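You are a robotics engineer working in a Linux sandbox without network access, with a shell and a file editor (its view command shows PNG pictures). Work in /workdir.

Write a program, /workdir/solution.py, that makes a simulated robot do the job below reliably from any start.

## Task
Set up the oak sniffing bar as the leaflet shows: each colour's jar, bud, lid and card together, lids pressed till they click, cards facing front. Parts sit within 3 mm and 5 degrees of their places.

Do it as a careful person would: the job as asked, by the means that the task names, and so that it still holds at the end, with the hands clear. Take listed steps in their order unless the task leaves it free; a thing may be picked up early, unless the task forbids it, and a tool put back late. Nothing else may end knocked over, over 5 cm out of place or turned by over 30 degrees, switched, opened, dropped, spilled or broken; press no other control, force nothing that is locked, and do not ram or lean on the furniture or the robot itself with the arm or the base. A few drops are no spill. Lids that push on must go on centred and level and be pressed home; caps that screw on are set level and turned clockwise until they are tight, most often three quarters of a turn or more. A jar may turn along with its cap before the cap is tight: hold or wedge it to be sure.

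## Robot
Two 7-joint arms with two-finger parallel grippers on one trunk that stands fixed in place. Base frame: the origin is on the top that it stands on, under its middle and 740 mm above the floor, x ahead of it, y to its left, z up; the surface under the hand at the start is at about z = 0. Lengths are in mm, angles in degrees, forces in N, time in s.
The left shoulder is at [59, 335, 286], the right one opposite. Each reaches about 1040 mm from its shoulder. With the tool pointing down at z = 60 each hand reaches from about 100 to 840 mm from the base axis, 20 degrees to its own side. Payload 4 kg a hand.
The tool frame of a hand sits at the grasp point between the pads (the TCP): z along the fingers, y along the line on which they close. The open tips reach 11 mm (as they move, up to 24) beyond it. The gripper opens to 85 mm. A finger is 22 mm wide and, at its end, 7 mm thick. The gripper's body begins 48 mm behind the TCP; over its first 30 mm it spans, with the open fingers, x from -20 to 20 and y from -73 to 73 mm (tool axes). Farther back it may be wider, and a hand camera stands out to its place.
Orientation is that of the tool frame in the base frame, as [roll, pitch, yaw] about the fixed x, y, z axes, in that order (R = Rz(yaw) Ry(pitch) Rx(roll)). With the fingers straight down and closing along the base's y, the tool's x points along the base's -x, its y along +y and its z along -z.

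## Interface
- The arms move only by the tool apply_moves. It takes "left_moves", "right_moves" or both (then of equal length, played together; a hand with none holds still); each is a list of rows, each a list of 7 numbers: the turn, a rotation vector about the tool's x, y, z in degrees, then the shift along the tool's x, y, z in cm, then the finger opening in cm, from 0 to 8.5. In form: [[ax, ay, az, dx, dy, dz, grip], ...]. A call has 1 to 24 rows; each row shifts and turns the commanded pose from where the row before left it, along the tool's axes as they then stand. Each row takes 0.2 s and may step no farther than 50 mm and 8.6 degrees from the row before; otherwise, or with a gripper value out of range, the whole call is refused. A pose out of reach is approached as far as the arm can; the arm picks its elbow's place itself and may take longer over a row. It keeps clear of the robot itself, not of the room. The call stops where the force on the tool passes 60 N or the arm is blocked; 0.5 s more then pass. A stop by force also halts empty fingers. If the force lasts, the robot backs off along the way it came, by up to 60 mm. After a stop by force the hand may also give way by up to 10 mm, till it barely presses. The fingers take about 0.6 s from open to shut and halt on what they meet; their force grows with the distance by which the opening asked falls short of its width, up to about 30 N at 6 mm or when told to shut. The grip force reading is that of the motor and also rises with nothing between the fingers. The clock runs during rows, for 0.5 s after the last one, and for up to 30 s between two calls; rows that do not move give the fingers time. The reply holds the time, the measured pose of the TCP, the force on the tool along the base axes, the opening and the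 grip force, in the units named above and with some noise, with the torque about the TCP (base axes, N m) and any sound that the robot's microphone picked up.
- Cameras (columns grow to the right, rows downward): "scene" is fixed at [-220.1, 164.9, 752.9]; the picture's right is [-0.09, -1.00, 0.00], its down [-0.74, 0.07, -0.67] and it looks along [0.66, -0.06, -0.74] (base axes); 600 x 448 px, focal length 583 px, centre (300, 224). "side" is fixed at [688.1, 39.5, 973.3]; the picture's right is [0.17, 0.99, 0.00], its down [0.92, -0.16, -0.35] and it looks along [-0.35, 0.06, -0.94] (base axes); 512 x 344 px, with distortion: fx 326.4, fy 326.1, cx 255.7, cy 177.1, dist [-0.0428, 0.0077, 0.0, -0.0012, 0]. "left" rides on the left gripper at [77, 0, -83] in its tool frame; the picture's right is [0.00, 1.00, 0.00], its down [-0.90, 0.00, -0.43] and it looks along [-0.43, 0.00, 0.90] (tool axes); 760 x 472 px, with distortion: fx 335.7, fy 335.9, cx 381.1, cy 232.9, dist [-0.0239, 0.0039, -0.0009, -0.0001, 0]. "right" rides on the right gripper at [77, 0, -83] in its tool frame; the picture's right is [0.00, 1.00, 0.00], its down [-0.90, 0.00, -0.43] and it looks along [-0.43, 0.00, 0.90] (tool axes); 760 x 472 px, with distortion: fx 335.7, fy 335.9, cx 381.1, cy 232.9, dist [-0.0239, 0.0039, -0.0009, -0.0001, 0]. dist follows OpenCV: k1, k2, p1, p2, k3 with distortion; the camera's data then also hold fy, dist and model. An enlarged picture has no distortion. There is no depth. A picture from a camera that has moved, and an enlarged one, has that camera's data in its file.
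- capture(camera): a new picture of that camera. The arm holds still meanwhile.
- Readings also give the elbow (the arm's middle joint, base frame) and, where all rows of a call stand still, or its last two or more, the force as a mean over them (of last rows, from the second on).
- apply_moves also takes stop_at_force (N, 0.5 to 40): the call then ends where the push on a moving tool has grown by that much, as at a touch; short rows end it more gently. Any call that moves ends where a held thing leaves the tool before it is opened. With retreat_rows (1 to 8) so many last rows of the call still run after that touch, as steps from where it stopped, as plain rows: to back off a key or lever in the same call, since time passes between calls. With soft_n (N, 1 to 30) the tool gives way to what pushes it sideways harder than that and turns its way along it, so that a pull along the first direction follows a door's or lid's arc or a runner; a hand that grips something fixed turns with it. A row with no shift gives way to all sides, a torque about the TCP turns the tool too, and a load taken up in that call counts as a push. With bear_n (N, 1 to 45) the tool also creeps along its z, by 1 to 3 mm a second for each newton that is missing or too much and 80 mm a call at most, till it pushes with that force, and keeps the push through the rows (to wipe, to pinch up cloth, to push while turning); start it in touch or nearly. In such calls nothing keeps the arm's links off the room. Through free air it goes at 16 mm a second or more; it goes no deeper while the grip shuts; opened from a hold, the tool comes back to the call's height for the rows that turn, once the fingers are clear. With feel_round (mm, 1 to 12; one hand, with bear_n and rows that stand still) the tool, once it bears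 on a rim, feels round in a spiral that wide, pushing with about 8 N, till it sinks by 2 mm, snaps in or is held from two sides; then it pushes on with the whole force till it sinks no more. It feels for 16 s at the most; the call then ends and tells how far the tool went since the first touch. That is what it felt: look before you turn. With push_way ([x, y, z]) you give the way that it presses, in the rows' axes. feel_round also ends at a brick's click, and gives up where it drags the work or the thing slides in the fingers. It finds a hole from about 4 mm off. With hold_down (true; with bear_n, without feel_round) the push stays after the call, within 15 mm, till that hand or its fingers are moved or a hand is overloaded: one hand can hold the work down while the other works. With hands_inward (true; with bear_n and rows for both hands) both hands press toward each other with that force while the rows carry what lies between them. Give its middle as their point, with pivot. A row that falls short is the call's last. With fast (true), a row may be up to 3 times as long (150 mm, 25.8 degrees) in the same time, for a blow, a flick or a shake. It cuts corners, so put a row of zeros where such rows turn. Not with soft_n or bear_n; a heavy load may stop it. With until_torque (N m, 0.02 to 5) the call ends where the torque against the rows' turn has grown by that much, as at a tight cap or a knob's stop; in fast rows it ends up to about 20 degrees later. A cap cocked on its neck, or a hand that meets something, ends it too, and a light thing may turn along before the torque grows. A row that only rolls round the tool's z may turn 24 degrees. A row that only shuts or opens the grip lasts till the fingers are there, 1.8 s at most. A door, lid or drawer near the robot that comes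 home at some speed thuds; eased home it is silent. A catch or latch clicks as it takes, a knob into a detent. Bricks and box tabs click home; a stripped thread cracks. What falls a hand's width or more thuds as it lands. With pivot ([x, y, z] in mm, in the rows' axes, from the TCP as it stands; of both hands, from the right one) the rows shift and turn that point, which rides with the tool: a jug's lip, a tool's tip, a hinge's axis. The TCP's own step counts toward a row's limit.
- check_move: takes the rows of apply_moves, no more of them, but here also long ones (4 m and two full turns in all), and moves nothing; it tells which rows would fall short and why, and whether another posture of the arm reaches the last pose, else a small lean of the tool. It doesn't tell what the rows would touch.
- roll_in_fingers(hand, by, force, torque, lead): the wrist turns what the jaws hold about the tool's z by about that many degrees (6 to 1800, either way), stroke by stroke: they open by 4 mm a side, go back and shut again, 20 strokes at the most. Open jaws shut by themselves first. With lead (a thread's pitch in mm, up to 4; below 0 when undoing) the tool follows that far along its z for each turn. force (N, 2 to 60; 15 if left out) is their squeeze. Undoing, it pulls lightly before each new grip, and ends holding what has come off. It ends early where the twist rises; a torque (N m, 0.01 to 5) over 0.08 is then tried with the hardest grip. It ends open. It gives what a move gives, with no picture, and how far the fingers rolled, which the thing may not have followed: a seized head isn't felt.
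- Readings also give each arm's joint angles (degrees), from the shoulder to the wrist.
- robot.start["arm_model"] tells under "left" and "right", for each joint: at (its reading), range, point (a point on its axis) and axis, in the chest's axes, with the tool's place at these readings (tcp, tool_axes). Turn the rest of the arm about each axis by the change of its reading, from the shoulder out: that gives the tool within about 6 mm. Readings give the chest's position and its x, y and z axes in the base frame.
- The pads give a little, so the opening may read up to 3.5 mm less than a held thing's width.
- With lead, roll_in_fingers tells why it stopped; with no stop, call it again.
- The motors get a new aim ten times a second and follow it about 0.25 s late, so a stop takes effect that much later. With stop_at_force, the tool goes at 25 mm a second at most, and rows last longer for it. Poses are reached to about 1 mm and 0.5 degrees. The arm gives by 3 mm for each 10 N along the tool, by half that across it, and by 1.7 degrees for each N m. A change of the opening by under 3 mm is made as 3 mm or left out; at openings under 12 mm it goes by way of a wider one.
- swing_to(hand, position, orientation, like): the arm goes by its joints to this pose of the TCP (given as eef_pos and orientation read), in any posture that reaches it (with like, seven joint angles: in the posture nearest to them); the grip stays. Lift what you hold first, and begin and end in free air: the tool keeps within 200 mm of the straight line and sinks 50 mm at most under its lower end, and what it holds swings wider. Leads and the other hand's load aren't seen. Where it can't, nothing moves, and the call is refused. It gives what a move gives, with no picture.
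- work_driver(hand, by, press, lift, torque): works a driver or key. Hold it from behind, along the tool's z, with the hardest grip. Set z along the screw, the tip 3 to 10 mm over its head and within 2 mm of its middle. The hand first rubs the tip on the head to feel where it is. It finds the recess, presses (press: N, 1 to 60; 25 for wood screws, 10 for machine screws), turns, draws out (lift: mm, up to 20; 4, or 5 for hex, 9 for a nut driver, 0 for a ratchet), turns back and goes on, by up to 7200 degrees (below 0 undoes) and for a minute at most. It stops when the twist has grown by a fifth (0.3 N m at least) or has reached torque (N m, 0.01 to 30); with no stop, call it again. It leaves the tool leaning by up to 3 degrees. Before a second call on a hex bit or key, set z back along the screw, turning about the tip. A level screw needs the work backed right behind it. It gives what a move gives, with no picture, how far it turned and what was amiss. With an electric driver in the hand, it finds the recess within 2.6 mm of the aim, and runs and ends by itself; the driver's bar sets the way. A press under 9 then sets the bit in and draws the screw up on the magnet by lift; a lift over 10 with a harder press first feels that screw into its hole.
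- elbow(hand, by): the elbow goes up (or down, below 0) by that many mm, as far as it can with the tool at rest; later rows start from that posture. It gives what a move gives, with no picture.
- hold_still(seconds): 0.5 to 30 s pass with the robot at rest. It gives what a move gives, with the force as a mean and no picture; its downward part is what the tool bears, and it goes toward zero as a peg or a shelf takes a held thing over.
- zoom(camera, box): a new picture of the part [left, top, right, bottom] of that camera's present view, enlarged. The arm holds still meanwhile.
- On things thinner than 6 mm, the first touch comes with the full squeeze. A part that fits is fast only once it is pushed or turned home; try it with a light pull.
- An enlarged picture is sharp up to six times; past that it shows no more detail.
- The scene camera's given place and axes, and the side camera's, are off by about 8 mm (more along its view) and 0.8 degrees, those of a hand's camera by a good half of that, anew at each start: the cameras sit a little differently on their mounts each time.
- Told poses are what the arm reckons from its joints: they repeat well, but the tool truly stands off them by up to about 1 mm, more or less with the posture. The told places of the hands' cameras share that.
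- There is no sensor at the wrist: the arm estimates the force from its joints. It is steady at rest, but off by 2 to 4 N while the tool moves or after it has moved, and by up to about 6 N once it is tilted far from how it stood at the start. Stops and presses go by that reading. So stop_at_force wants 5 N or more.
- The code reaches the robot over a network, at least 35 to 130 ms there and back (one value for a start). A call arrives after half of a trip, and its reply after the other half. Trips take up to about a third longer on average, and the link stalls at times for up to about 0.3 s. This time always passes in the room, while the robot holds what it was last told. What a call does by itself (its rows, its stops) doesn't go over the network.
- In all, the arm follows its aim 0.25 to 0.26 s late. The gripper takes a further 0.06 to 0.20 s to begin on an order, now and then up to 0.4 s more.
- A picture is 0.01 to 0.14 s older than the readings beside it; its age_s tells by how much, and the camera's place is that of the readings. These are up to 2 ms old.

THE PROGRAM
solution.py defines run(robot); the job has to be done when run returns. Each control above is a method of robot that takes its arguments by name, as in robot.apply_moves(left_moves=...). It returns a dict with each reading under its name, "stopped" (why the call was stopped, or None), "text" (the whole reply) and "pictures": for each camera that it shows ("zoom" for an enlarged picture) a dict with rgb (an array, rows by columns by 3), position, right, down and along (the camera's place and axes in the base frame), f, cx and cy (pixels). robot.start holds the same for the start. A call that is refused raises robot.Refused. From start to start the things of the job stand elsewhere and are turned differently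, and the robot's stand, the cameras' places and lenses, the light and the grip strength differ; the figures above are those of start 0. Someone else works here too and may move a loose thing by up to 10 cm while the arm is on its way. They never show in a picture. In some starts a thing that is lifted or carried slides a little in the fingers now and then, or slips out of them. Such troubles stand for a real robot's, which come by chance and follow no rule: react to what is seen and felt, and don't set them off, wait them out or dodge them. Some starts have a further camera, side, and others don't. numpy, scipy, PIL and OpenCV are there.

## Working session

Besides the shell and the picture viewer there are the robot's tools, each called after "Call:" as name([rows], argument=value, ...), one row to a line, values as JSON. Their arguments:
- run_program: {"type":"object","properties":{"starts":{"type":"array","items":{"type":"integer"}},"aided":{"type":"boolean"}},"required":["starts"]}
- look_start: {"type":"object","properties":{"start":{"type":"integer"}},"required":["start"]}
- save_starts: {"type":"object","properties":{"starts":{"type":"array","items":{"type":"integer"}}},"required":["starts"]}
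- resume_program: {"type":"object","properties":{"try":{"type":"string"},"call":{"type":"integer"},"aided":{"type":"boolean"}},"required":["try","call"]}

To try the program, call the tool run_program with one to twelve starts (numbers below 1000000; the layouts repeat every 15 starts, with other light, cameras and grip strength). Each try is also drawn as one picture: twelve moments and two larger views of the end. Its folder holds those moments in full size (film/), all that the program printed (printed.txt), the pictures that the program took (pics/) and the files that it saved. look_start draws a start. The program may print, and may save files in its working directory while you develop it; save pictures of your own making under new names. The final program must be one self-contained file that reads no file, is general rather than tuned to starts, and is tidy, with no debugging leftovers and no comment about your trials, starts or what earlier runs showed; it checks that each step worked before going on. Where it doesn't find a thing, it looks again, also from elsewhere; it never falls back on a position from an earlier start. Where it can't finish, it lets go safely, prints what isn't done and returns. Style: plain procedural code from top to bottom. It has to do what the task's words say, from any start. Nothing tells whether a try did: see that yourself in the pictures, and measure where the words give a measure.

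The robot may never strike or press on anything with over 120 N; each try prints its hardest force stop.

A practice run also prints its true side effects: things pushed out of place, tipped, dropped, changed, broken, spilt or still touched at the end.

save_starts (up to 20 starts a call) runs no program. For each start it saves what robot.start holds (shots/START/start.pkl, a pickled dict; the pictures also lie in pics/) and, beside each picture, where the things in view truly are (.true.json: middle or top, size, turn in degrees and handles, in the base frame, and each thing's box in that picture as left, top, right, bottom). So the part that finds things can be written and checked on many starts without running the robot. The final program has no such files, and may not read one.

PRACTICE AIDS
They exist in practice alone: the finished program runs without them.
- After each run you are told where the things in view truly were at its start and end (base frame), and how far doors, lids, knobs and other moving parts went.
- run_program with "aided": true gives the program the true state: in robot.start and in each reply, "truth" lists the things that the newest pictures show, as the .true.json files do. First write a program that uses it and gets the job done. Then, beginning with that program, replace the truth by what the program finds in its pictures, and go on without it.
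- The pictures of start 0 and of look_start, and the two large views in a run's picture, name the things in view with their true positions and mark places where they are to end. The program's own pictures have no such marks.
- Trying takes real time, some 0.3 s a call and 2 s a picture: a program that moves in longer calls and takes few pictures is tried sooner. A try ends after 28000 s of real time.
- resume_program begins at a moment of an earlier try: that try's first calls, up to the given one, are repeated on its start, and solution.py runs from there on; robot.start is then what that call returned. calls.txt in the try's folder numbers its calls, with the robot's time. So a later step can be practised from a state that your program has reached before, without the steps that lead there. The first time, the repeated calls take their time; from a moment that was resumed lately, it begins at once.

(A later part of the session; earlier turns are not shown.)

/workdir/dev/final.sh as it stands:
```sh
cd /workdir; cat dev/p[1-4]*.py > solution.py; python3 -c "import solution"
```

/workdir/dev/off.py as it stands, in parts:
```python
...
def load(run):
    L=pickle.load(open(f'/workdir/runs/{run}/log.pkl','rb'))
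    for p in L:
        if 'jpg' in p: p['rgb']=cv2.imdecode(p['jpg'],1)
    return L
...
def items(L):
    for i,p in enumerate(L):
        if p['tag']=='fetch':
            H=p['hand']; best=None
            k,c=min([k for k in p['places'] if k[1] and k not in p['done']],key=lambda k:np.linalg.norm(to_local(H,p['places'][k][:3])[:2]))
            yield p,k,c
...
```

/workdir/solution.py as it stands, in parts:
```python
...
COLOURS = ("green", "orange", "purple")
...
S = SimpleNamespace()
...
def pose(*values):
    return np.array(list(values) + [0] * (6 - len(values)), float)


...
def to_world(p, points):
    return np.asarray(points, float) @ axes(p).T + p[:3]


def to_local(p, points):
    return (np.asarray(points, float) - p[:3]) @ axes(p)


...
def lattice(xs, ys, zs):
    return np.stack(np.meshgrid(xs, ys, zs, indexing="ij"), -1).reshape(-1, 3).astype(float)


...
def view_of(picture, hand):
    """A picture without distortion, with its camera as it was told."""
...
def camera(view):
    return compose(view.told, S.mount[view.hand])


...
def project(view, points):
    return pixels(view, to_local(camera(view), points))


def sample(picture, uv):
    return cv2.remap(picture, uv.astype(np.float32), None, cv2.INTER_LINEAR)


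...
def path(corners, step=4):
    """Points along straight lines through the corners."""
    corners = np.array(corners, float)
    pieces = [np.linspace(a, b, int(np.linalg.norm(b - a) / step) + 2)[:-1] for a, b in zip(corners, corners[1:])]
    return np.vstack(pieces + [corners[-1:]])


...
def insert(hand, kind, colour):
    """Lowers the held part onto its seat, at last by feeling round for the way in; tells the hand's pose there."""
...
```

```bash
cd /workdir && cat dev/p3a_view.py dev/p3b_find.py dev/p3c_fit.py
```

```text
# ---------------------------------------------------------------- pictures

def band(values, low, high, blur):
    return np.clip(np.minimum(values - low, high - values) / (2 * blur) + 0.5, 0, 1)


def balanced(rgb):
    """The picture divided by the colour of its grey surfaces."""
    for limit in (0.3, 0.15, 0.1):
        few = rgb[::4, ::4].reshape(-1, 3)
        value = few.max(1)
        grey = (np.ptp(few, axis=1) < limit * value) & (value > 0.4 * np.percentile(value, 90))
        if grey.any():
            rgb = rgb / np.median(few[grey], axis=0)
    return rgb


def tint_maps(rgb):
    """How much each pixel looks like each of the tints."""
    hue, saturation, value = cv2.split(cv2.cvtColor(rgb, cv2.COLOR_RGB2HSV))
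    return np.dstack([band(hue, *hues, 2) * band(saturation, *saturations, 0.07) * band(value, least, 99, 0.04)
                      for hues, saturations, least, _ in TINTS.values()])


def view_of(picture, hand):
    """A picture without distortion, with its camera as it was told."""
    lens = np.array([[picture["f"], 0, picture["cx"] - 0.5], [0, picture.get("fy", picture["f"]), picture["cy"] - 0.5],
                     [0, 0, 1]])
    rgb = picture["rgb"]
    if "dist" in picture:
        rgb = cv2.undistort(rgb, lens, np.array(picture["dist"]))
    soft = cv2.GaussianBlur(balanced(rgb.astype(np.float32)), (0, 0), 0.8)
    told = pose_of(picture["position"], np.array([picture["right"], picture["down"], picture["along"]]).T)
    return SimpleNamespace(soft=soft, tints=tint_maps(soft), lens=lens, told=told, hand=hand)


def camera(view):
    return compose(view.told, S.mount[view.hand])


def pixels(view, local):
    """Where points of the camera's frame lie in the picture."""
    return local[..., :2] / np.maximum(local[..., 2:], 1) * view.lens[[0, 1], [0, 1]] + view.lens[:2, 2]


def project(view, points):
    return pixels(view, to_local(camera(view), points))


def sample(picture, uv):
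    return cv2.remap(picture, uv.astype(np.float32), None, cv2.INTER_LINEAR)


# ---------------------------------------------------------------- finding things

def frame(x, y, z, half_x, half_y, step):
    """Points round a level rectangle."""
    xs, ys = (np.linspace(-half, half, int(2 * half / step) + 2) for half in (half_x, half_y))
    return np.vstack([lattice(xs, (-half_y, half_y), [z]), lattice((-half_x, half_x), ys[1:-1], [z])]) + (x, y, 0)


def pattern(kind, colour):
    """Groups of points on and round a thing, each with a tint that speaks for it or against it, and a weight."""
    if kind == "bar":
        labels = [(frame(station(c), -49, 27, 31, 6.5, 14), c, 0.17) for c in COLOURS]
        top, around = lattice(np.linspace(-143, 143, 7), (-30, 12, 55), [26]), frame(0, 0, 13, 170, 82, 50)
        return labels + [(top, "oak", 0.5), (around, "oak", -0.5)]
    if kind == "leaflet":
        drawings = np.linspace((-178, 206, 0), (-114, 192, 0), 6), np.linspace((-75, 68, 0), (25, 38, 0), 6)
        paper = lattice(np.linspace(-190, 190, 9), (18, 150), [0]), lattice((-105, 200), (50, 90), [0])
        groups = [(frame(126, 68, 0, 62, 21, 21), "amber", 0.4), (np.vstack(drawings), "amber", 0.4),
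                  (lattice((-52, -42), (108, 120), [0]), "green", 0.1),
                  (lattice((14, 26), (80, 92), [0]), "purple", 0.1), (np.vstack(paper), "oak", -1)]
        return [(to_world(LEAFLET_FACE, points), tint, weight) for points, tint, weight in groups]
    if kind == "holder":
        around = frame(0, 0, 13, 62, 66, 20)
        return [(frame(0, 0, 26, 42, 46, 15), "oak", 0.7), (around, "oak", -0.7), (around, "white", 0.3)]
    if kind == "jar":
        return [(np.vstack([circle(6, 12, 4), circle(20, 12, 12)]), colour, 1), (circle(38, 14), colour, -1)]
    if kind == "lid":
        return [(np.vstack([circle(19, 14, 12), circle(25.5, 14, 12)]), colour, 1),
                (circle(6, 13, 6), colour, -0.5), (circle(35, 9), colour, -0.7)]
    if kind == "bud":
        tint = BUD_TINTS[colour]
        inner, outer = circle(1, 10, 16) * (13.5, 8, 1), circle(1, 10, 24) * (20, 14, 1)
        return [(np.vstack([inner * (0.4, 0.4, 1), inner]), tint, 1), (outer, tint, -0.6),
                (circle(27, 10), tint, -0.4), (circle(30, 10), "oak", -0.3)]
    if kind == "flat":
        heading, text = (lattice(xs, np.linspace(-22, 22, 7), [3]) for xs in ((16, 22, 28, 34), (-36, -22, -8, 4)))
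        weights = (0.2, 0.2) if colour == "bright" else (0.5, -0.5)
        return [(frame(0, 0, 3, 55.7, 33.2, 12), colour, 0.6), (frame(0, 0, 3, 60, 37.5, 12), colour, -1),
                (heading, colour, weights[0]), (text, colour, weights[1])]
    return [(lattice(np.linspace(-32, 32, 9), [-1.4], (90, 112)), colour, 0.6),
            (lattice((-32.5, 32.5), [-1.4], np.linspace(70, 110, 5)), colour, 0.4),
            (lattice(np.linspace(-32, 32, 9), [-1.4], [122]), colour, -0.6),
            (lattice((-39, 39), [-1.4], np.linspace(70, 110, 5)), colour, -0.6)]


def unhidden(view, kind, colour, z):
    """The view's tints, blank where other things lie that could be taken for this one."""
    tints = view.tints.copy()
    ignore = [(kind, colour), ("robot", None)]
    if colour in COLOURS:
        ignore += [(k, c) for k in SEATS for c in COLOURS if c != colour]
    if z > BAR_TOP - 5:
        ignore += [("bar", None), ("holder", None)]
    for middle, half, radius in solids(ignore):
        corners = lattice(*[(-h, h) for h in half])[:, None] + circle(radius + 3, 0, 8)
        outline = project(view, to_world(middle, corners.reshape(-1, 3))).clip(-9000, 9000).astype(np.int32)
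        blank = cv2.fillConvexPoly(np.zeros(tints.shape[:2], np.uint8), cv2.convexHull(outline), 1)
        tints[blank > 0] = 0
    return tints


def scores(view, tints, groups, places):
    """How well a pattern at each of many poses agrees with the view; 1 is the best."""
    eye, total = camera(view), 0
    turns = axes(eye).T @ Rotation.from_euler("ZYX", places[:, 3:], degrees=True).as_matrix()
    for points, tint, weight in groups:
        uv = pixels(view, points @ turns.swapaxes(1, 2) + to_local(eye, places[:, None, :3]))
        total = total + weight * sample(tints[..., list(TINTS).index(tint)], uv).mean(1)
    return total


def locate(view, kind, colour, z, near=(300, 0), reach=680, ruled_out=()):
    """The best score for a thing in the view, away from the places that are ruled out, and its pose there."""
    groups, tints, eye = pattern(kind, colour), unhidden(view, kind, colour, z), camera(view)
    step, turns, _ = SEARCH[kind]
    guesses = []
    for points, tint, _ in groups[:3 if kind == "bar" else 1]:
        rows, columns = np.nonzero(tints[::2, ::2, list(TINTS).index(tint)] > 0.5)
        rays = np.c_[2 * columns, 2 * rows, np.ones(len(rows))] @ np.linalg.inv(view.lens).T @ axes(eye).T
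        spots = eye[:3] + rays * (z + points[0, 2] - eye[2]) / np.minimum(rays[:, 2:], -0.01)
        spots = np.unique(np.round(spots[:, :2] / step), axis=0) * step
        for yaw in turns:
            middles = spots - to_world(pose(0, 0, 0, yaw), points[0])[:2]
            guesses.append(np.c_[middles, np.tile((z, yaw, 0, 0), (len(middles), 1))])
    places = np.vstack(guesses)
    places = places[np.linalg.norm(places[:, :2] - near[:2], axis=1) < reach]
    for other in ruled_out:
        places = places[np.linalg.norm(places[:, :2] - other[:2], axis=1) > 100]
    if kind == "card":
        bearing = np.degrees(np.arctan2(eye[1] - places[:, 1], eye[0] - places[:, 0]))
        places = places[np.abs(wrap(bearing - places[:, 3] + 90)) < 70]
    if not len(places):
        return 0, None
    moves = lattice(*[(-1, 0, 1)] * 3) @ [pose(step), pose(0, step), pose(0, 0, 0, turns.step * (len(turns) > 1))]
    for shrink in (2, 3, 5, 8, 14, 0):
        batches = np.array_split(places, len(places) // 9000 + 1)
        values = np.concatenate([scores(view, tints, groups, batch) for batch in batches])
        places = places[np.argsort(-values)[:40]]
        if shrink:
            places = np.unique((places[:, None] + moves / shrink).reshape(-1, 6), axis=0)
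    return values.max(), places[0]


def refine(views, kind, colour, place, spread):
    """The best score for a thing near a place, at any height and tilt, and its pose there."""
    dice, groups, places = np.random.default_rng(0), pattern(kind, colour), place[None]
    for shrink in 0.85 ** np.arange(22):
        places = np.vstack([places, dice.choice(places, 2000) + dice.normal(0, spread, (2000, 6)) * shrink])
        values = np.mean([scores(view, view.tints, groups, places) for view in views], axis=0)
        places = places[np.argsort(-values)[:25]]
    return values.max(), places[0]


# ---------------------------------------------------------------- measuring by edges

def path(corners, step=4):
    """Points along straight lines through the corners."""
    corners = np.array(corners, float)
    pieces = [np.linspace(a, b, int(np.linalg.norm(b - a) / step) + 2)[:-1] for a, b in zip(corners, corners[1:])]
    return np.vstack(pieces + [corners[-1:]])


def sides(x, y, z, half_x, half_y):
    """The four sides of a level rectangle, anticlockwise from its front."""
    corners = np.array([(-1, -1, 0), (1, -1, 0), (1, 1, 0), (-1, 1, 0)]) * (half_x, half_y, 0) + (x, y, z)
    return [path([a, b]) for a, b in zip(corners, np.roll(corners, -1, 0))]


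def arc(radius, z, middle, half):
    a = np.radians(middle + np.linspace(-half, half, int(abs(half) / 3) + 2))
    return np.c_[radius * np.cos(a), radius * np.sin(a), np.full(len(a), z)]


def edges(kind, colour, eye):
    """Lines where a tint ends, for an eye in the thing's frame; seen from above, the tint is on their left."""
    if kind == "bar":
        far = eye[1] > -62, eye[0] < 150, eye[1] < 62, eye[0] > -150
        outline = [(side, "oak") for side, sharp in zip(sides(0, 0, BAR_TOP, 150, 62), far) if sharp]
        return outline + [(side, c) for c in COLOURS for side in sides(station(c), -49, 26.8, 34, 9)]
    if kind == "flat":
        return [(side, colour) for side in sides(0, 0, 3, 56.8, 34.25)]
    if kind == "card":
        x = 35 if eye[0] > 0 else -35
        front, back = (path([(x, y, 2), (x, y, 115), (-x, y, 115)], 3)[::1 if x * y > 0 else -1] for y in (-1.4, 1.4))
        ends = [path([(end, -0.8, z), (end, 0.8, z)], 0.15)[::end // 35] for end, z in ((x, 0), (x, 115), (-x, 115))]
        return [(line, "white") for line in [front, *ends, back][:5 if eye[1] < 5 else 4]]
    if kind == "bud":
        radii, middle = np.array([16.5, 10, 9.5]), (0, 0, 9.5)
        x, y, z = (eye - middle) / radii
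        facing = pose(0, 0, 0, *np.degrees([np.arctan2(y, x), np.arctan2(np.hypot(x, y), z)]))
        return [(to_world(facing, arc(1, 0.1, 0, 180)) * radii + middle, BUD_TINTS[colour])]
    near = np.degrees(np.arctan2(eye[1], eye[0]))
    wall = np.degrees(np.arccos(28 / max(np.hypot(*eye[:2]), 30))) - 3
    if kind == "jar":
        return [(arc(24.8, 1.5, near, wall), colour), (arc(23.9, 19.7, near + 180, 75), colour),
                (arc(22, 52, near, 40), colour)]
    return [(arc(27.8, 0, near, wall), colour), (arc(27.9, 14.2, near + 180, 175 - wall), colour),
            (arc(17.7, 14.7, near, -60), colour)]


def edge_points(view, place, kind, colour):
    """For each edge: its points in the thing's frame, the outward normals in the picture, and its tint."""
    for line, tint in edges(kind, colour, to_local(place, camera(view)[:3])):
        along = np.diff(project(view, to_world(place, line)), axis=0)
        normals = along[:, ::-1] * (-1, 1) / (np.linalg.norm(along, axis=1, keepdims=True) + 1e-9)
        points = (line[1:] + line[:-1]) / 2
        shown = (to_world(place, points)[:, 2] > BAR_TOP + 3) | (kind != "card")
        if shown.any():
            yield points[shown], normals[shown], tint


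def drops(view, uv, normals, tint):
    """How steeply the tint falls off along the normals, and whether it is there on the inner side."""
    fall = (sample(view.soft, uv - normals) - sample(view.soft, uv + normals)) @ TINTS[tint][3]
    within = np.all((uv > 8) & (uv < np.array(view.soft.shape[1::-1]) - 8), axis=-1)
    return np.maximum(fall, 0), within & (sample(view.tints[..., list(TINTS).index(tint)], uv - 2 * normals) > 0.3)


def align(view, kind, colour, place, shifts):
    """The place, shifted by that one of the shifts which lays its edges best on those of the view."""
    total, eye = 0, camera(view)
    for points, normals, tint in edge_points(view, place, kind, colour):
        uv = pixels(view, to_local(eye, to_world(place, points + shifts[:, None])))
        fall, valid = drops(view, uv, normals, tint)
        total = total + (np.sqrt(np.minimum(fall, 0.5)) * valid).sum(1)
    return compose(place, pose(*shifts[total.argmax()]))


def trace(view, place, kind, colour, reach):
    """Looks across a thing's edges; tells points of them, where they are seen, the normals there, and weights."""
    found, offsets = [], np.arange(-reach - 2, reach + 2.1, 0.5)
    for points, normals, tint in edge_points(view, place, kind, colour):
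        uv = project(view, to_world(place, points))
        fall, valid = drops(view, uv[:, None] + offsets[:, None] * normals[:, None], normals[:, None], tint)
        best = (fall * valid * (3 - np.abs(offsets) / reach))[:, 4:-4].argmax(1)[:, None] + np.arange(9)
        fall, valid = np.take_along_axis(fall, best, 1), np.take_along_axis(valid, best, 1)
        peak = np.maximum(fall - fall.max(1, keepdims=True) / 2, 1e-9)
        seen = uv + normals * np.average(offsets[best], axis=1, weights=peak)[:, None]
        found.append(np.c_[points, seen, normals, np.clip(fall[:, 4] / 0.04 - 1, 0, 1) * valid[:, 4]])
    found = np.vstack(found)
    return np.split(found[found[:, 7] > 0], (3, 5, 7), axis=1)


def fit(views, kind, colour, place, spread, reaches=(5, 3, 2), mount_spread=(0,) * 6):
    """The pose near a place whose edges agree best with the views, and how many points of them agree.

    The spreads tell how far the pose, in its own frame, and the camera's mount may be off.
    """
    spreads = np.r_[spread, mount_spread].astype(float)
    scale, mount = np.diag(spreads)[spreads > 0], S.mount[views[0].hand]

    def moved(values):
        change = values @ scale
        S.mount[views[0].hand] = mount + change[6:]
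        return compose(place, change[:6])

    def misses(values):
        now = moved(values)
        return np.concatenate([((project(view, to_world(now, points)) - seen) * normals * weights).sum(1) / reach
                               for view, (points, seen, normals, weights) in zip(views, traces)])

    def costs(values):
        miss = misses(values)
        return np.r_[np.sign(miss) * np.sqrt(np.log1p((5 * miss) ** 2)), values]

    values = np.zeros(len(scale))
    for reach in reaches:
        traces = [trace(view, moved(values), kind, colour, reach) for view in views]
        values = least_squares(costs, values, ftol=1e-4, max_nfev=20).x
    return moved(values), np.sum(np.abs(misses(values)) < 0.4)
```

```bash
cd /workdir && cat dev/p3d_look.py; cat dev/x14.py; cat dev/t30.py
```

```text
# ---------------------------------------------------------------- looking

def look(hand):
    return view_of(command("capture", camera=hand)["pictures"][hand], hand)


def look_closer(view, place):
    """An enlarged view of the part of a view round a place."""
    u, v = np.clip(project(view, place[:3]), 90, np.array(view.soft.shape[1::-1]) - 90).astype(int).tolist()
    reply = command("zoom", camera=view.hand, box=[u - 90, v - 90, u + 90, v + 90])
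    return view_of(reply["pictures"]["zoom"], view.hand)


def look_down(place, height, yaws=range(0, 360, 30)):
    """A list with a view from above the place; it is empty if no hand gets there."""
    try:
        return [look(approach([pose(*place[:2], height, yaw) for yaw in yaws], 85, 0, [])[0])]
    except Trouble:
        return []


def look_round(lookouts):
    """Yields views of the table from those lookouts that the hands can reach."""
    for hand in usable_hands():
        for x, y, z, yaw in lookouts:
            if travel(hand, pose(x, SIDE[hand] * y, z, SIDE[hand] * yaw)):
                yield look(hand)


def sightings(views, kind, colour, z, ruled_out=()):
    """The poses at which the views show a thing, first the one on which they agree best."""
    enough = SEARCH[kind][2]
    found = [locate(view, kind, colour, z, ruled_out=ruled_out) for view in views]
    found = [(score, place) for score, place in found if score > 0.8 * enough]
    votes = [(score + sum(s * s for s, p in found if np.linalg.norm((p - place)[:2]) < 30), place)
             for score, place in found if score > enough]
    return [place for _, place in sorted(votes, key=lambda vote: -vote[0])]


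def find(views, kind, colour, z=0):
    """Finds a thing in the views, and adds views from other lookouts for as long as it is not seen."""
    more = look_round(MORE_LOOKOUTS + LOOKOUTS)
    while not (seen := sightings(views, kind, colour, z)):
        if (view := next(more, None)) is None:
            raise Trouble(f"no view shows the {kind}")
        views.append(view)
    S.places[kind, colour] = seen[0]


def look_at_front(place):
    return look_down(compose(place, pose(0, -70)), 230, place[3] + np.array([90, 70, 110, 50, 130]))


def round_the_holder(views):
    """Yields views from all sides of each thing that looks like the card holder, and from other lookouts."""
    visited = []
    for lookouts in ([], MORE_LOOKOUTS, [], [], LOOKOUTS, []):
        for place in sightings(views, "holder", None, 0, visited)[:1]:
            visited.append(place)
            for turn in (0, 180, 90, 270):
                yield from look_at_front(place + pose(0, 0, 0, turn))
        yield from look_round(lookouts)


def find_cards(views, wanted):
    """Finds the cards in their holder by their printed fronts; a wanted one tells from where to look at all."""
    colours = [colour for colour in COLOURS if ("card", colour) not in S.done]
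    for thing in [("holder", None)] + [("card", colour) for colour in colours]:
        S.places.pop(thing, None)
    more = round_the_holder(views)
    while not (seen := [place for c in wanted for place in sightings(views, "card", c, CARD_IN_HOLDER)]):
        if (view := next(more, None)) is None:
            raise Trouble("no view shows the cards")
        views.append(view)
    views += look_at_front(seen[0])
    for colour in colours:
        with suppress(Trouble):
            find(views, "card", colour, CARD_IN_HOLDER)
    near = [p for (kind, _), p in S.places.items() if kind == "card" and np.linalg.norm((p - seen[0])[:2]) < 100]
    S.places["holder", None] = pose(*np.mean(near or seen[:1], axis=0)[:2], 0, seen[0][3])


def calibrate(hand):
    """Finds how the hand's camera sits on its mount, from views of the bar with the hand turned and shifted."""
    bar, views = S.places["bar", None], []
    for x, z, turns in ((0, 320, (-90, 90)), (-85, 170, (120, 0, -120)), (85, 170, (-120, 0, 120))):
        for turn in turns:
            above = to_world(bar, (x, -25, z))
            if travel(hand, pose(*above, 180 + polar(hand, above)[1] + turn)):
                views.append(look(hand))
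    if len(views) < 3:
        raise Trouble(f"the {hand} hand cannot look at the bar")
    bar = max((locate(view, "bar", None, 0) for view in views[:2]), key=lambda found: found[0])[1]
    for some in (views[:2], views):
        bar, agreeing = fit(some, "bar", None, bar, (10, 10, 0, 3, 0, 0), (20, 14, 10, 6, 4), (5, 5, 8, 0.5, 0.5, 0.5))
    if agreeing < 100 * len(views):
        raise Trouble(f"the {hand} camera's views of the bar do not agree")
    S.places["bar", None] = bar


def survey():
    for hand in SIDE:
        lift(hand, 430 - hand_pose(hand)[2], 40)
    for hand in SIDE:
        unwind(hand)
    views = list(look_round(LOOKOUTS))
    find(views, "bar", None)
    find(views, "leaflet", None)
    for hand in usable_hands():
        calibrate(hand)
    find(views, "leaflet", None)
    find_cards(views, COLOURS)
    for kind, z in (("lid", 0), ("jar", 0), ("bud", TRAY_FLOOR)):
        for colour in COLOURS:
            find(views, kind, colour, z)


def measure(view, kind, colour, place, reach):
    """The exact pose of a part that stands within so many mm of the place, or None."""
    shifts = np.arange(-reach, reach + 0.1, 0.75)
    if kind == "bud":
        score, place = locate(view, kind, colour, place[2], place, reach)
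        if score < 0.75:
            return None
        return fit([view], kind, colour, place, (3, 3, 0, 10, 0, 0), (9, 9))[0]
    if kind == "card":
        place = align(view, kind, colour, place, lattice([0], shifts, [0]))
        place, agreeing = fit([view], kind, colour, place, (3, 5, 0, 3, 0, 3), (14, 8, 4, 3, 2))
    else:
        place = align(view, kind, colour, place, lattice(shifts, shifts, [0]))
        place, agreeing = fit([view], kind, colour, place, (3, 3, 0.3, 0, 0, 0))
    return place if agreeing >= AGREEING[kind] else None


def spot(view, kind, colour):
    """Measures a loose part at its last place, or where the view shows it now."""
    last = S.places[kind, colour]
    if kind == "flat":
        return refine([view], kind, colour, last, (2, 2, 0, 1, 0, 0))[1]
    place = measure(view, kind, colour, last, 14)
    if place is None and kind != "card":
        score, place = locate(view, kind, colour, last[2], last, 130)
        place = measure(view, kind, colour, place, 40) if score > 0.5 else None
    if place is None:
        raise Trouble("it is not where it was")
    if kind in ROUND:
        place[2:4] = last[2:4]
    elif kind == "card":
        place[:2] = to_world(place, (0, 0, 10))[:2]
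    else:
        place[3] = last[3] + wrap(2 * (place[3] - last[3])) / 2
    return pose(*place[:4])


def points_backwards(view, colour, place):
    """Whether the narrow end of a bud that lies at this place points to the place's -x."""
    along = np.arange(-24, 24.1, 0.5)
    points = to_world(place, lattice(along, np.arange(-16, 16.1, 0.5), [9.5])).reshape(len(along), -1, 3)
    widths = sample(view.tints[..., list(TINTS).index(BUD_TINTS[colour])], project(view, points)).sum(1) + 1e-6
    return widths @ (along - np.average(along, weights=widths)) ** 3 < 0


def refit_bar(view):
    """Measures the bar in a close view, which also takes up the arm's own error in this posture."""
    place, agreeing = fit([view], "bar", None, S.places["bar", None] * (1, 1, 0, 1, 0, 0), (2, 2, 0.5, 0.7, 0.2, 0.2),
                          (12, 8, 5, 3, 2))
    if agreeing < AGREEING["bar"]:
        find([], "bar", None)
        raise Trouble("the bar is not seen where it was")
    S.places["bar", None] = place


def refit_load(view, colour):
    """Measures how the held part sits in the fingers, starting from how it was taken."""
    kind, now = S.load[view.hand][0], hand_pose(view.hand)
    place = compose(now, S.first_grasp)
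    if kind == "card":
        place, agreeing = fit([view], kind, colour, place, (2, 0.5, 1.5, 0.5, 0.5, 0.5), (16, 8, 4, 3, 2))
    else:
        place = compose(place, pose(0, 0, 0, now[3] - place[3]))
        place = align(view, kind, colour, place, lattice(np.arange(-6, 6.1, 0.5), (-1, 0, 1), np.arange(-9, 4, 0.5)))
        place, agreeing = fit([view], kind, colour, place, (3, 1, 3, 0, 0.5, 0))
    if agreeing >= AGREEING[kind]:
        S.load[view.hand] = kind, compose(inverse(now), place)


def floor_patch(view, colour):
    """Points above a jar's floor, in the frame of the bud's seat, and the logarithm of the view's brightness there."""
    grid = np.arange(-24, 24.1, 0.3)
    points = lattice(grid, grid, [12.5]).reshape(len(grid), len(grid), 3)
    return points, np.log(sample(view.soft, project(view, to_world(seat("bud", colour), points))).sum(2) + 0.05)


def oval(points, half_x, half_y):
    """Below 1 for points within a level oval."""
    return np.hypot(points[..., 0] / half_x, points[..., 1] / half_y)


def holds_bud(view, colour):
    """Tells a bud in its jar from the jar's smooth floor by its rough surface."""
    points, patch = floor_patch(view, colour)
    rough = np.abs(cv2.GaussianBlur(patch, (0, 0), 2) - cv2.GaussianBlur(patch, (0, 0), 6.7))
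    return np.median(rough[oval(points, 13, 8) < 1]) > 0.018


def bud_in_jar(view, colour):
    """The pose at which a bud's tapered outline best covers what is rough on a jar's floor, in its seat's frame."""
    points, patch = floor_patch(view, colour)
    rough = np.hypot(*np.gradient(patch))
    rough = cv2.morphologyEx(rough, cv2.MORPH_CLOSE, cv2.getStructuringElement(cv2.MORPH_ELLIPSE, (5, 5)))
    floor = oval(points, 18.7, 18.7) < 1
    level = np.sqrt(np.prod(np.percentile(rough[floor], (30, 75))))
    votes, found = (np.minimum(rough / level, 2) - 1) * floor, []
    for yaw in range(360):
        x, y, _ = to_local(pose(0, 0, 0, yaw + BUD_OUTLINE_SKEW), points).transpose(2, 0, 1)
        outline = band(np.linalg.norm([x / 16.8, y / (10 - x / 15)], 2.5, axis=0), -1, 1, 0.1)
        sums = cv2.filter2D(votes, -1, outline, borderType=cv2.BORDER_CONSTANT)
        found.append((sums.max(), *points.reshape(-1, 3)[sums.argmax(), :2], 0, wrap(2 * yaw) / 2))
    return pose(*max(found)[1:])


def top_offset(view, colour):
    """How far the white top edge of a card in its slot stands behind the slot's middle."""
    slot = seat("card", colour)
    along, across = np.arange(4, 33, 2) * np.sign(to_local(slot, camera(view)[:3])[0]), np.arange(-14, 12, 0.25)
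    points = to_world(slot, lattice(along, across, [HEIGHT["card"]])).reshape(len(along), len(across), 3)
    white = np.percentile(sample(view.soft, project(view, points)).min(2), 10, axis=0)
    rise = white[6:] - white[:-6]
    return across[rise.argmax() + 3] + WIDTH["card"] / 2 if rise.max() > 0.25 else np.inf


def find_fallen(colour):
    """Looks for a card that has fallen over and lies flat or leans on something; tells the tint it shows, or None."""
    faces, found = (colour, "bright"), []
    for face in faces:
        S.places.pop(("flat", face), None)
    views = look_down(hand_pose(S.active), 260) + list(look_round(LOOKOUTS))
    for face in faces:
        visited = []
        while len(visited) < 2 and (seen := sightings(views, "flat", face, BAR_TOP, visited)):
            visited.append(seen[0])
            if close := [view for yaw in (0, 120, 240) for view in look_down(seen[0], 210, range(yaw, yaw + 90, 30))]:
                found.append((*refine(close, "flat", face, seen[0], (15, 15, 15, 15, 20, 12)), face))
    for score, place, face in sorted(found, key=lambda entry: -entry[0]):
        if score > 0.65 and (level := axes(place)[2, 2]) > 0.5:
            S.places["flat", face] = pose(*place[:2], max(place[2], 0), place[3]) if level > 0.99 else place
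            return face
    return None


def find_again(kind, colour):
    """Looks for a part in its seat, round the place where the hand last was, all over the table, and on the bar."""
    if kind == "card":
        slot = seat(kind, colour)
        if any(locate(view, kind, colour, slot[2], slot, 15)[0] > SEARCH[kind][2] for view in look_at_front(slot)):
            return S.done.add((kind, colour))
        return find_cards(list(look_round(LOOKOUTS)), [colour])
    views = look_down(hand_pose(S.active), 260)
    for view in look_down(seat(kind, colour), 150):
        refit_bar(view)
        if kind == "bud" and holds_bud(view, colour):
            return S.done.add((kind, colour))
        if kind in ROUND and (place := measure(view, kind, colour, seat(kind, colour), 12)) is not None:
            S.places[kind, colour] = place
            return
    try:
        find(views, kind, colour)
    except Trouble:
        find(views, kind, colour, BAR_TOP)



def slide_to(colour, place, target, depth):
    hand, goal = approach(over_jar(colour, 0, HEIGHT["bud"] - depth), 0, 45, [(other, colour) for other in SEATS])
    a = place[:3] / max(oval(place, *ROOM_IN_JAR), 1); b = a - place[:3] + target[:3]; b = b / max(oval(b, *ROOM_IN_JAR), 1)
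    start, end = (goal + pose(*axes(seat("bud", colour))[:2] @ p) for p in (a, b))
    settle(hand, raised(start, 20))
    if lower(hand, start[2] + 4, 6, 3) < 3: shift(hand, start, 0.7)
    else: end[2] = hand_pose(hand)[2]
    shift(hand, end - pose(0, 0, 0, np.clip(place[3], -30, 30)), 1)
    lift(hand, 25, 5)
def tip_bud(colour, y0, way, lean, depth, y1, sink):
    def at(y, z): return compose(compose(seat("bud", colour), pose(0, y, z, 0, 0, way * lean)), pose(0, way * 7, finger_reach(0)))
    first = at(y0, 19 - depth)
    hand, start = approach([compose(first, pose(0, 0, 0, t)) for t in (0, 180)], 0, 45, [(other, colour) for other in SEATS])
    settle(hand, raised(start, 20), (0, 0, -24))
    r = lower(hand, start[2] + 4, 6, 3)
    if r >= 3: lift(hand, 25, 5); return 'met %.0f' % r
    f0 = np.array(reading(hand, 'ft_force')); shift(hand, start, 0.7); f1 = np.array(reading(hand, 'ft_force')) - f0
    shift(hand, start + at(way * y1, 19 - depth - sink) - first, 1); f2 = (np.array(reading(hand, 'ft_force')) - f0) @ axes(seat('bud', colour))
    lift(hand, 25, 5); return 'F%.0f>%.0f,%.0f' % (f1[2], f2[1] * way, f2[2])
def state(c):
    v = look(approach(over_jar(c, 55, 56), 0, 0, [])[0]); refit_bar(v); look_closer(v, seat('bud', c)); LOG[-2]['tag'] = 'top ' + c
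    o = off('bud', c); return pose(*o[0][:2], 0, o[1]), o[2]
def _run(robot):
    restore(robot); out = {}; i = 0
    for rep in range(2):
        for v in V:
            c = COLOURS[i % 3]; S.cur = NAMES['bud'] % c; way = (1, -1)[rep]; i += 1; lean, ahead, depth, y1, sink = v
            p, t0 = state(c); slide_to(c, p, pose(0, -7 * way), 1.6); p, t0 = state(c)
            r = tip_bud(c, p[1] + way * ahead, way, lean, depth, y1, sink); q, t1 = state(c)
            out.setdefault(v, []).append('%s %.1f y%d %s -> %.1f y%d t%d>%d%s' % (c[0], p[1] * way, p[3], r, q[1] * way, q[3], t0, t1, ' OK' if abs(abs(t1 - t0) - 60) < 9 else ''))
    for k, v in out.items(): print(k, ' | '.join(v))
V = [(15, 0, 2, 4.5, 0), (15, 2, 2, 4.5, 1), (15, 3.5, 2, 4.5, 2), (20, 1, 2, 6, 1), (20, 3, 2, 6, 2), (15, 2, 3, 4.5, 0), (15, -2, 2, 4.5, 0)]
import sys,pickle,glob; sys.path.insert(0,'/workdir')
import numpy as np, cv2
from solution import *
D=[]
for run in sorted(glob.glob('runs/095*/log.pkl')+glob.glob('runs/10[02]*/log.pkl')):
    L=pickle.load(open(run,'rb'))
    for i,q in enumerate(L):
        if not q['zoom']: continue
        c=L[i-1]['tag'].split()[-1]
        if c not in COLOURS: continue
        p=dict(q); p['rgb']=cv2.imdecode(p['jpg'],1); S.mount={p['cam']:p['mount']}; S.places=q['places']; S.done=q['done']; v=view_of(p,p['cam'])
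        t=q['truth'][c+' bud']; P=pose(*t['centre'][:2],35,t['yaw'])
        g=lattice(np.arange(-21,21,.2),np.arange(-15,15,.2),[15]).reshape(210,150,3)
        D.append(dict(run=run[5:-8],n=q['n'],c=c,tilt=t['tilt'],rgb=sample(p['rgb'],project(v,to_world(P,g))),q=q))
pickle.dump(D,open('/tmp/t30.pkl','wb')); print(len(D),p['rgb'].shape,p['f'])
rows=[]
for c in COLOURS:
    last={d['run']:d for d in D if d['c']==c}
    a=[d for d in last.values() if d['tilt']<20][::4][:5]; b=[d for d in last.values() if d['tilt']>=20][:5]
    ims=[cv2.putText(d['rgb'][...,::-1].copy(),'%s t%d'%(d['run'][9:],d['tilt']),(2,12),0,.4,(255,255,255)) for d in a+b]
    ims+=[np.zeros_like(ims[0])]*(10-len(ims)); rows.append(np.hstack(ims))
cv2.imwrite('dev/m1.png',np.vstack(rows))
```

```bash
cd /workdir && cat dev/hook.py dev/spy.py dev/mkres.py dev/judge.py; ls; ls tries 2>/dev/null | tail -30; df -h . | tail -1; nproc
```

```text
import pickle, time, inspect
np.set_printoptions(suppress=True,precision=2,linewidth=200)
LOG=[]; CALLS=[]; TRUE={}; COUNT={}
_command=command
def command(name,**a):
    r=_command(name,**a); COUNT[name]=COUNT.get(name,0)+1; COUNT['n']=COUNT.get('n',0)+1
    for t in r.get('truth') or []: TRUE[t['name']]=t
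    if name in('capture','zoom'):
        p=dict(r['pictures'][a['camera'] if name=='capture' else 'zoom']); h=a['camera']
        p.update(cam=h,tag=getattr(S,'tag',''),zoom=name=='zoom',truth=dict(TRUE),n=COUNT['n'],mount=getattr(S,'mount',{}).get(h),places=dict(S.places),done=set(S.done))
        if h in SIDE: p.update(hand=hand_pose(h),gap=reading(h,'finger_gap'),load=S.load[h])
        p['jpg']=cv2.imencode('.jpg',p.pop('rgb'),[cv2.IMWRITE_JPEG_QUALITY,97,cv2.IMWRITE_JPEG_SAMPLING_FACTOR,cv2.IMWRITE_JPEG_SAMPLING_FACTOR_444])[1]
        LOG.append(p)
    h=getattr(S,'active','right'); R=S.readings
    CALLS.append('%d %s %s %s gap %.1f/%.1f ask %.1f F%s q%s %s %s %s'%(COUNT['n'],'<'.join(f.function for f in inspect.stack(0)[2:6]),h[0],hand_pose(h).round(1),reading(h,'finger_gap'),reading(h,'finger_force'),S.opening[h],reading(h,'ft_force'),[int(q) for q in reading(h,'joint angles')],(r.get('stopped') or '')[:60],r.get('heard') or '',r['text'][:150].replace('\n',' ') if name=='check_move' else ''))
    if name=='check_move': S.why=r['text']
    elif r.get('stopped') and ('stop_at_force' not in a or 'left the' in r['stopped']) and (any(S.load.values()) or 'left the' not in r['stopped']): print('  !! stopped',COUNT['n'],r['stopped'][:70])
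    if r.get('heard') not in(None,'snap'): print('  heard',COUNT['n'],r['heard'])
    return r
NAMES={'jar':'%s sniffing jar','bud':'%s bud','lid':'%s lens lid','card':'%s name card','bar':'oak jar bar','holder':'card holder','leaflet':'leaflet'}
def true_pose(kind,colour=None,T=None):
    n=NAMES[kind]; t=(T or TRUE).get(n%colour if colour else n)
    return None if t is None else pose(*t['centre'][:2],t['foot_top_z'][0],t['yaw'])
def save_log(): pickle.dump(LOG,open('log.pkl','wb')); open('trace.txt','w').write('\n'.join(CALLS))


import inspect
OUT=[]
def say(*a): OUT.append(' '.join(str(x) for x in a))
def note(*a): print('TROUBLE',COUNT['n'],*a); say('TROUBLE',COUNT['n'],*a)
def tr(k,c): return TRUE.get(NAMES[k]%c if c else NAMES[k])
def off(k,c):
    t=tr(k,c)
    if not t or true_pose('bar') is None: return None
    s=compose(true_pose('bar'),pose(station(c),*SEATS[k])); d=to_local(s,t['centre'])-[0,0,HEIGHT[k]/2]
    return d,wrap(2*(t['yaw']-s[3]))/2,t['tilt']
def fmt(o): return '?' if o is None else '%.0f,%.0f,%.0f y%d t%d'%(*o[0],o[1],o[2])
LAST={}
def watch():
    for n,t in TRUE.items():
        o=LAST.get(n)
        if o and (np.linalg.norm(np.subtract(o['centre'],t['centre']))>3.5 or abs(wrap(o['yaw']-t['yaw']))>6) and n!=getattr(S,'cur','') and ('name card' not in n or np.linalg.norm(np.subtract(o['centre'],t['centre']))>11):
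            print('  MOVED',COUNT['n'],n,'by %.0f'%np.linalg.norm(np.subtract(o['centre'],t['centre'])),'z%d t%d'%(t['centre'][2],t['tilt']))
        LAST[n]=t
_look=look
def look(hand):
    S.tag=inspect.stack()[1].function; v=_look(hand); watch(); return v
_survey=survey
def survey():
    _survey()
    for (k,c),p in S.places.items():
        t=true_pose(k,c)
        if t is not None and (np.linalg.norm((p-t)[:2])>9 or k in('bar','card') and abs(wrap(p[3]-t[3]))>5): say('  survey',k,c,(p-t)[:4].round(0))
    say('survey pictures',COUNT['capture'])
_unwind=unwind
def unwind(hand):
    if inspect.stack()[1].function!='survey': print('  unwind',COUNT['n'],inspect.stack()[2].function,hand)
    _unwind(hand)
_kh=keeps_hold
def keeps_hold(hand):
    f=reading(hand,'finger_force'); r=_kh(hand); S.info='a%.1f f%.1f p%d f%.1f'%(S.opening[hand],f,hand_pose(hand)[4],reading(hand,'finger_force')); say('grip',COUNT['n'],S.info); return r
_fetch=fetch
def fetch(k,c):
    S.info=''; S.cur=''; h=_fetch(k,c); S.cur=NAMES[k]%c if k in NAMES else ''; say('fetched',k,c,h,COUNT['n']); return h
_lower=lower
def lower(hand,z,force,step=4):
    r=_lower(hand,z,force,step)
    if inspect.stack()[1].function.startswith('insert'):
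        say('entry',COUNT['n'],S.load[hand][0],round(r,1))
        if S.load[hand][0]=='bud': S.info+=' f%.1f'%reading(hand,'finger_force')
        if r>=(4 if S.load[hand][0]=='bud' else 4+ENTRY[S.load[hand][0]]/2): print('  blocked',COUNT['n'],S.load[hand][0],round(r,1))
    return r
_sits=sits
def sits(v,k,c):
    r=None
    try:
        r=_sits(v,k,c); return r
    finally:
        o=off(k,c)
        if not r or o and abs(o[0]).max()>2.3: print(k,c[0],fmt(o),COUNT['n'],'' if r else 'REDO')
_holds_bud=holds_bud
def holds_bud(v,c):
    r=_holds_bud(v,c); o=off('bud',c); far=o and np.abs(o[0]).max()>25
    if r or not far or inspect.stack()[1].function=='set_up': (say if r else print)('bud',c[0],fmt(o),S.info,'' if r else 'NOT SEEN')
    return r
_bij=bud_in_jar
def bud_in_jar(v,c):
    r=_bij(v,c); LOG[-2]['tag']='top '+c; o=off('bud',c)
    S.line=getattr(S,'line','')+' [%.1f y%d|%s]'%(np.hypot(*r[:2]),r[3],'%.1f y%d'%(np.hypot(*o[0][:2]),round(o[1])) if o else '?'); return r
_cb=centre_bud
def centre_bud(c):
    S.line=''; S.cur=NAMES['bud']%c
    try: _cb(c)
    finally: print('C',c[0],S.line,'t%d'%tr('bud',c)['tilt']+(' REV' if abs(wrap(tr('bud',c)['yaw']-true_pose('bar')[3]))>90 else '') if tr('bud',c) else '')
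_su=top_offset
CARDS=[]
def top_offset(v,c):
    r=_su(v,c); o=off('card',c)
    say('card',c,COUNT['n'],'%.1f'%r,fmt(o))
    CARDS.append(c[0]+'%.0f '%r if abs(r)<4.6 else c[0])
    if o and abs(r)<4.6 and o[2]>2: print('  CARD?',OUT[-1])
    return r
_fh=free_hand
def free_hand(): print('   at',COUNT['n']); _fh()
_run=run
def run(robot):
    for t in robot.start.get('truth',[]): TRUE[t['name']]=t
    try: _run(robot)
    finally:
        save_log(); open('said.txt','w').write('\n'.join(OUT)); print(''.join(CARDS)); print(COUNT['n'],S.readings['clock'])
import sys,pickle,numpy as np
run,call=sys.argv[1],int(sys.argv[2]); O=[p for p in pickle.load(open(f'/workdir/runs/{run}/log.pkl','rb')) if p['n']<=call]
M={h:[p['mount'] for p in O if p['cam']==h][-1].tolist() for h in('left','right')}; p=O[-1]
ask=[l for l in open(f'/workdir/runs/{run}/trace.txt') if l.startswith(f'{call} ')][0].split('ask ')[1].split()[0]
print(f'''
def restore(robot):
    S.robot,S.readings,S.clicks,S.bud_grip,S.awkward=robot,robot.start,0,BY_SIDES,[]
    S.load=dict.fromkeys(SIDE); S.checked=set(); S.lifted=set(); S.mount={{h:np.array(m) for h,m in {M}.items()}}
    S.places={{k:np.array(v) for k,v in { {k:v.round(2).tolist() for k,v in p['places'].items()} }.items()}}
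    S.done={p['done']}
    S.active={p['cam']!r}; S.opening={{k:round(reading(k,'finger_gap')) for k in SIDE}}; S.opening[S.active]={ask}
'''.replace('np.str_',''))
import sys,numpy as np
# line: start bar(x y yaw) then per colour: jar(x y) bud(x y yaw) card(x y yaw); lids share the jar's x, y
for line in open(sys.argv[1]):
    v=list(map(float,line.split())); s=int(v[0]); bx,by,a=v[1:4]; c,n=np.cos(np.radians(a)),np.sin(np.radians(a)); out=[]; worst=[0,0]
    for i in range(3):
        w=v[4+8*i:12+8*i]; t=''
        for k,x,y,yaw,y0 in(('j',w[0],w[1],a,-8),('b',*w[2:5],-8),('c',*w[5:8],42)):
            dx,dy=c*(x-bx)+n*(y-by)-(i-1)*96,-n*(x-bx)+c*(y-by)-y0; d=np.hypot(dx,dy); r=(yaw-a+90)%180-90 if k=='b' else (yaw-a+180)%360-180
            worst=[max(worst[0],d),max(worst[1],abs(r))]; t+=' %s%.1f'%(k,d)+('/%d'%r if k!='j' else '')+('!' if d>2.6 or abs(r)>4 else '')
        out.append(t)
    print(s,'|'.join(out),' worst %.1f mm %d deg'%tuple(worst))
dev
pics
runs
shots
solution.py
start0
/dev/vda        252G  3.7G   78G   5% /
2
```

```bash
cd /workdir && ls -la /tmp/t30.pkl; ls runs | tail -60 | tr '\n' ' '; ls runs/*/log.pkl | wc -l; sh dev/final.sh
```

```text
-rw-r--r-- 1 agent agent 46347513 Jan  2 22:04 /tmp/t30.pkl
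089_start68 090_start68 091_start68 092_start63 093_start18 094_start18 095_start62 095_start63 095_start66 095_start68 096_start18 097_start72 097_start73 097_start74 097_start76 097_start77 097_start78 097_start79 097_start80 097_start81 097_start82 097_start83 097_start84 098_start78 099_start7 100_start72 100_start73 100_start74 100_start76 100_start77 100_start78 100_start79 100_start80 100_start81 100_start82 100_start83 100_start84 101_start85 101_start86 101_start87 101_start88 101_start89 101_start90 101_start91 101_start92 101_start93 101_start94 101_start95 101_start96 102_start100 102_start103 102_start105 102_start110 102_start118 102_start125 102_start73 102_start85 102_start90 102_start95 103_start78 132
```

View /workdir/dev/m1.png

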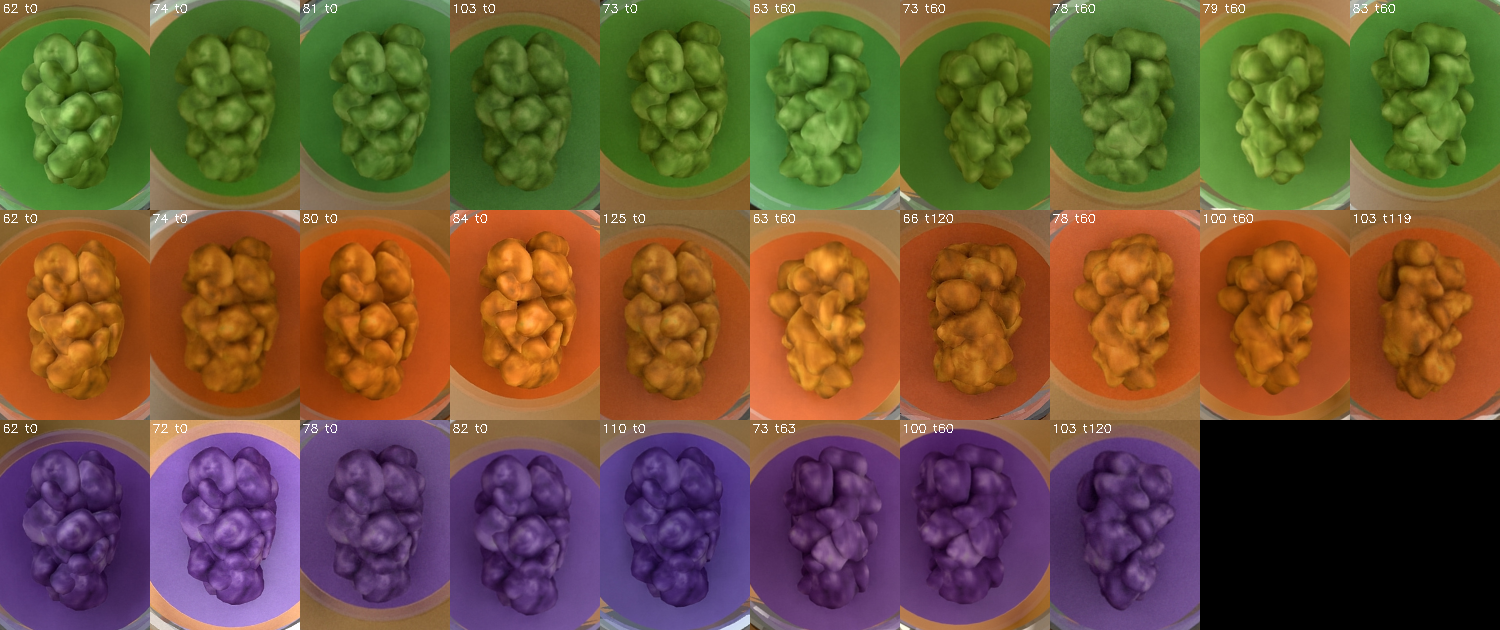

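```bash
cd /workdir && cat > dev/t31.py <<'E'
import sys,pickle,glob; sys.path.insert(0,'/workdir')
import numpy as np, cv2
from solution import *
D=pickle.load(open('/tmp/t30.pkl','rb'))
def vw(q):
    p=dict(q); p['rgb']=cv2.imdecode(p['jpg'],1); S.mount={p['cam']:p['mount']}; S.places=q['places']; S.done=q['done']; return view_of(p,p['cam'])
REF={}
for run in sorted({d['run'] for d in D}):
    L=pickle.load(open(f'runs/{run}/log.pkl','rb'))
    for q in L:
        if q['tag']=='reach_for' and not q['zoom']:
            for c in COLOURS:
                t=q['truth'].get(c+' bud')
                if t and t['tilt']<3 and t['centre'][2]<16 and np.hypot(*(to_world(q['hand'],(0,0,-24))[:2]-t['centre'][:2]))<9:
                    REF.setdefault((run,c),[]).append(q)
pickle.dump(REF,open('/tmp/t31.pkl','wb'))
ims=[]
for (run,c),qs in list(REF.items())[::7][:10]:
    col=[]
    for q in (qs*2)[:2]:
        v=vw(q); t=q['truth'][c+' bud']; P=pose(*t['centre'][:2],t['foot_top_z'][0],t['yaw'])
        g=lattice(np.arange(-21,21,.2),np.arange(-15,15,.2),[15]).reshape(210,150,3)
        col.append(np.clip(sample(v.soft,project(v,to_world(P,g)))*180,0,255).astype(np.uint8)[...,::-1]); print(run,c,to_local(P,camera(v)[:3]).round())
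    ims.append(np.vstack(col))
cv2.imwrite('dev/m2.png',np.hstack(ims))
E
python3 dev/t31.py
```

```text
095_start62 green [ 96. -11. 179.]
095_start62 green [ 95.   5. 123.]
095_start66 orange [ 78.  -4. 201.]
095_start66 orange [ 76.  -1. 143.]
100_start72 purple [-83. -11. 170.]
100_start72 purple [-85.   4. 113.]
100_start76 green [ 77.  -3. 199.]
100_start76 green [ 77.   3. 142.]
100_start78 orange [ 97. -13. 178.]
100_start78 orange [ 94.  -0. 121.]
100_start80 purple [-80.  14. 203.]
100_start80 purple [-81.  14. 144.]
100_start83 green [ 75.  11. 186.]
100_start83 green [ 75.  -3. 130.]
102_start100 orange [ 91.  -7. 191.]
102_start100 orange [ 93.   1. 132.]
102_start105 purple [-79.  -9. 196.]
102_start105 purple [-78.   6. 137.]
102_start125 green [ 75.  -8. 199.]
102_start125 green [ 74.  -2. 142.]
```

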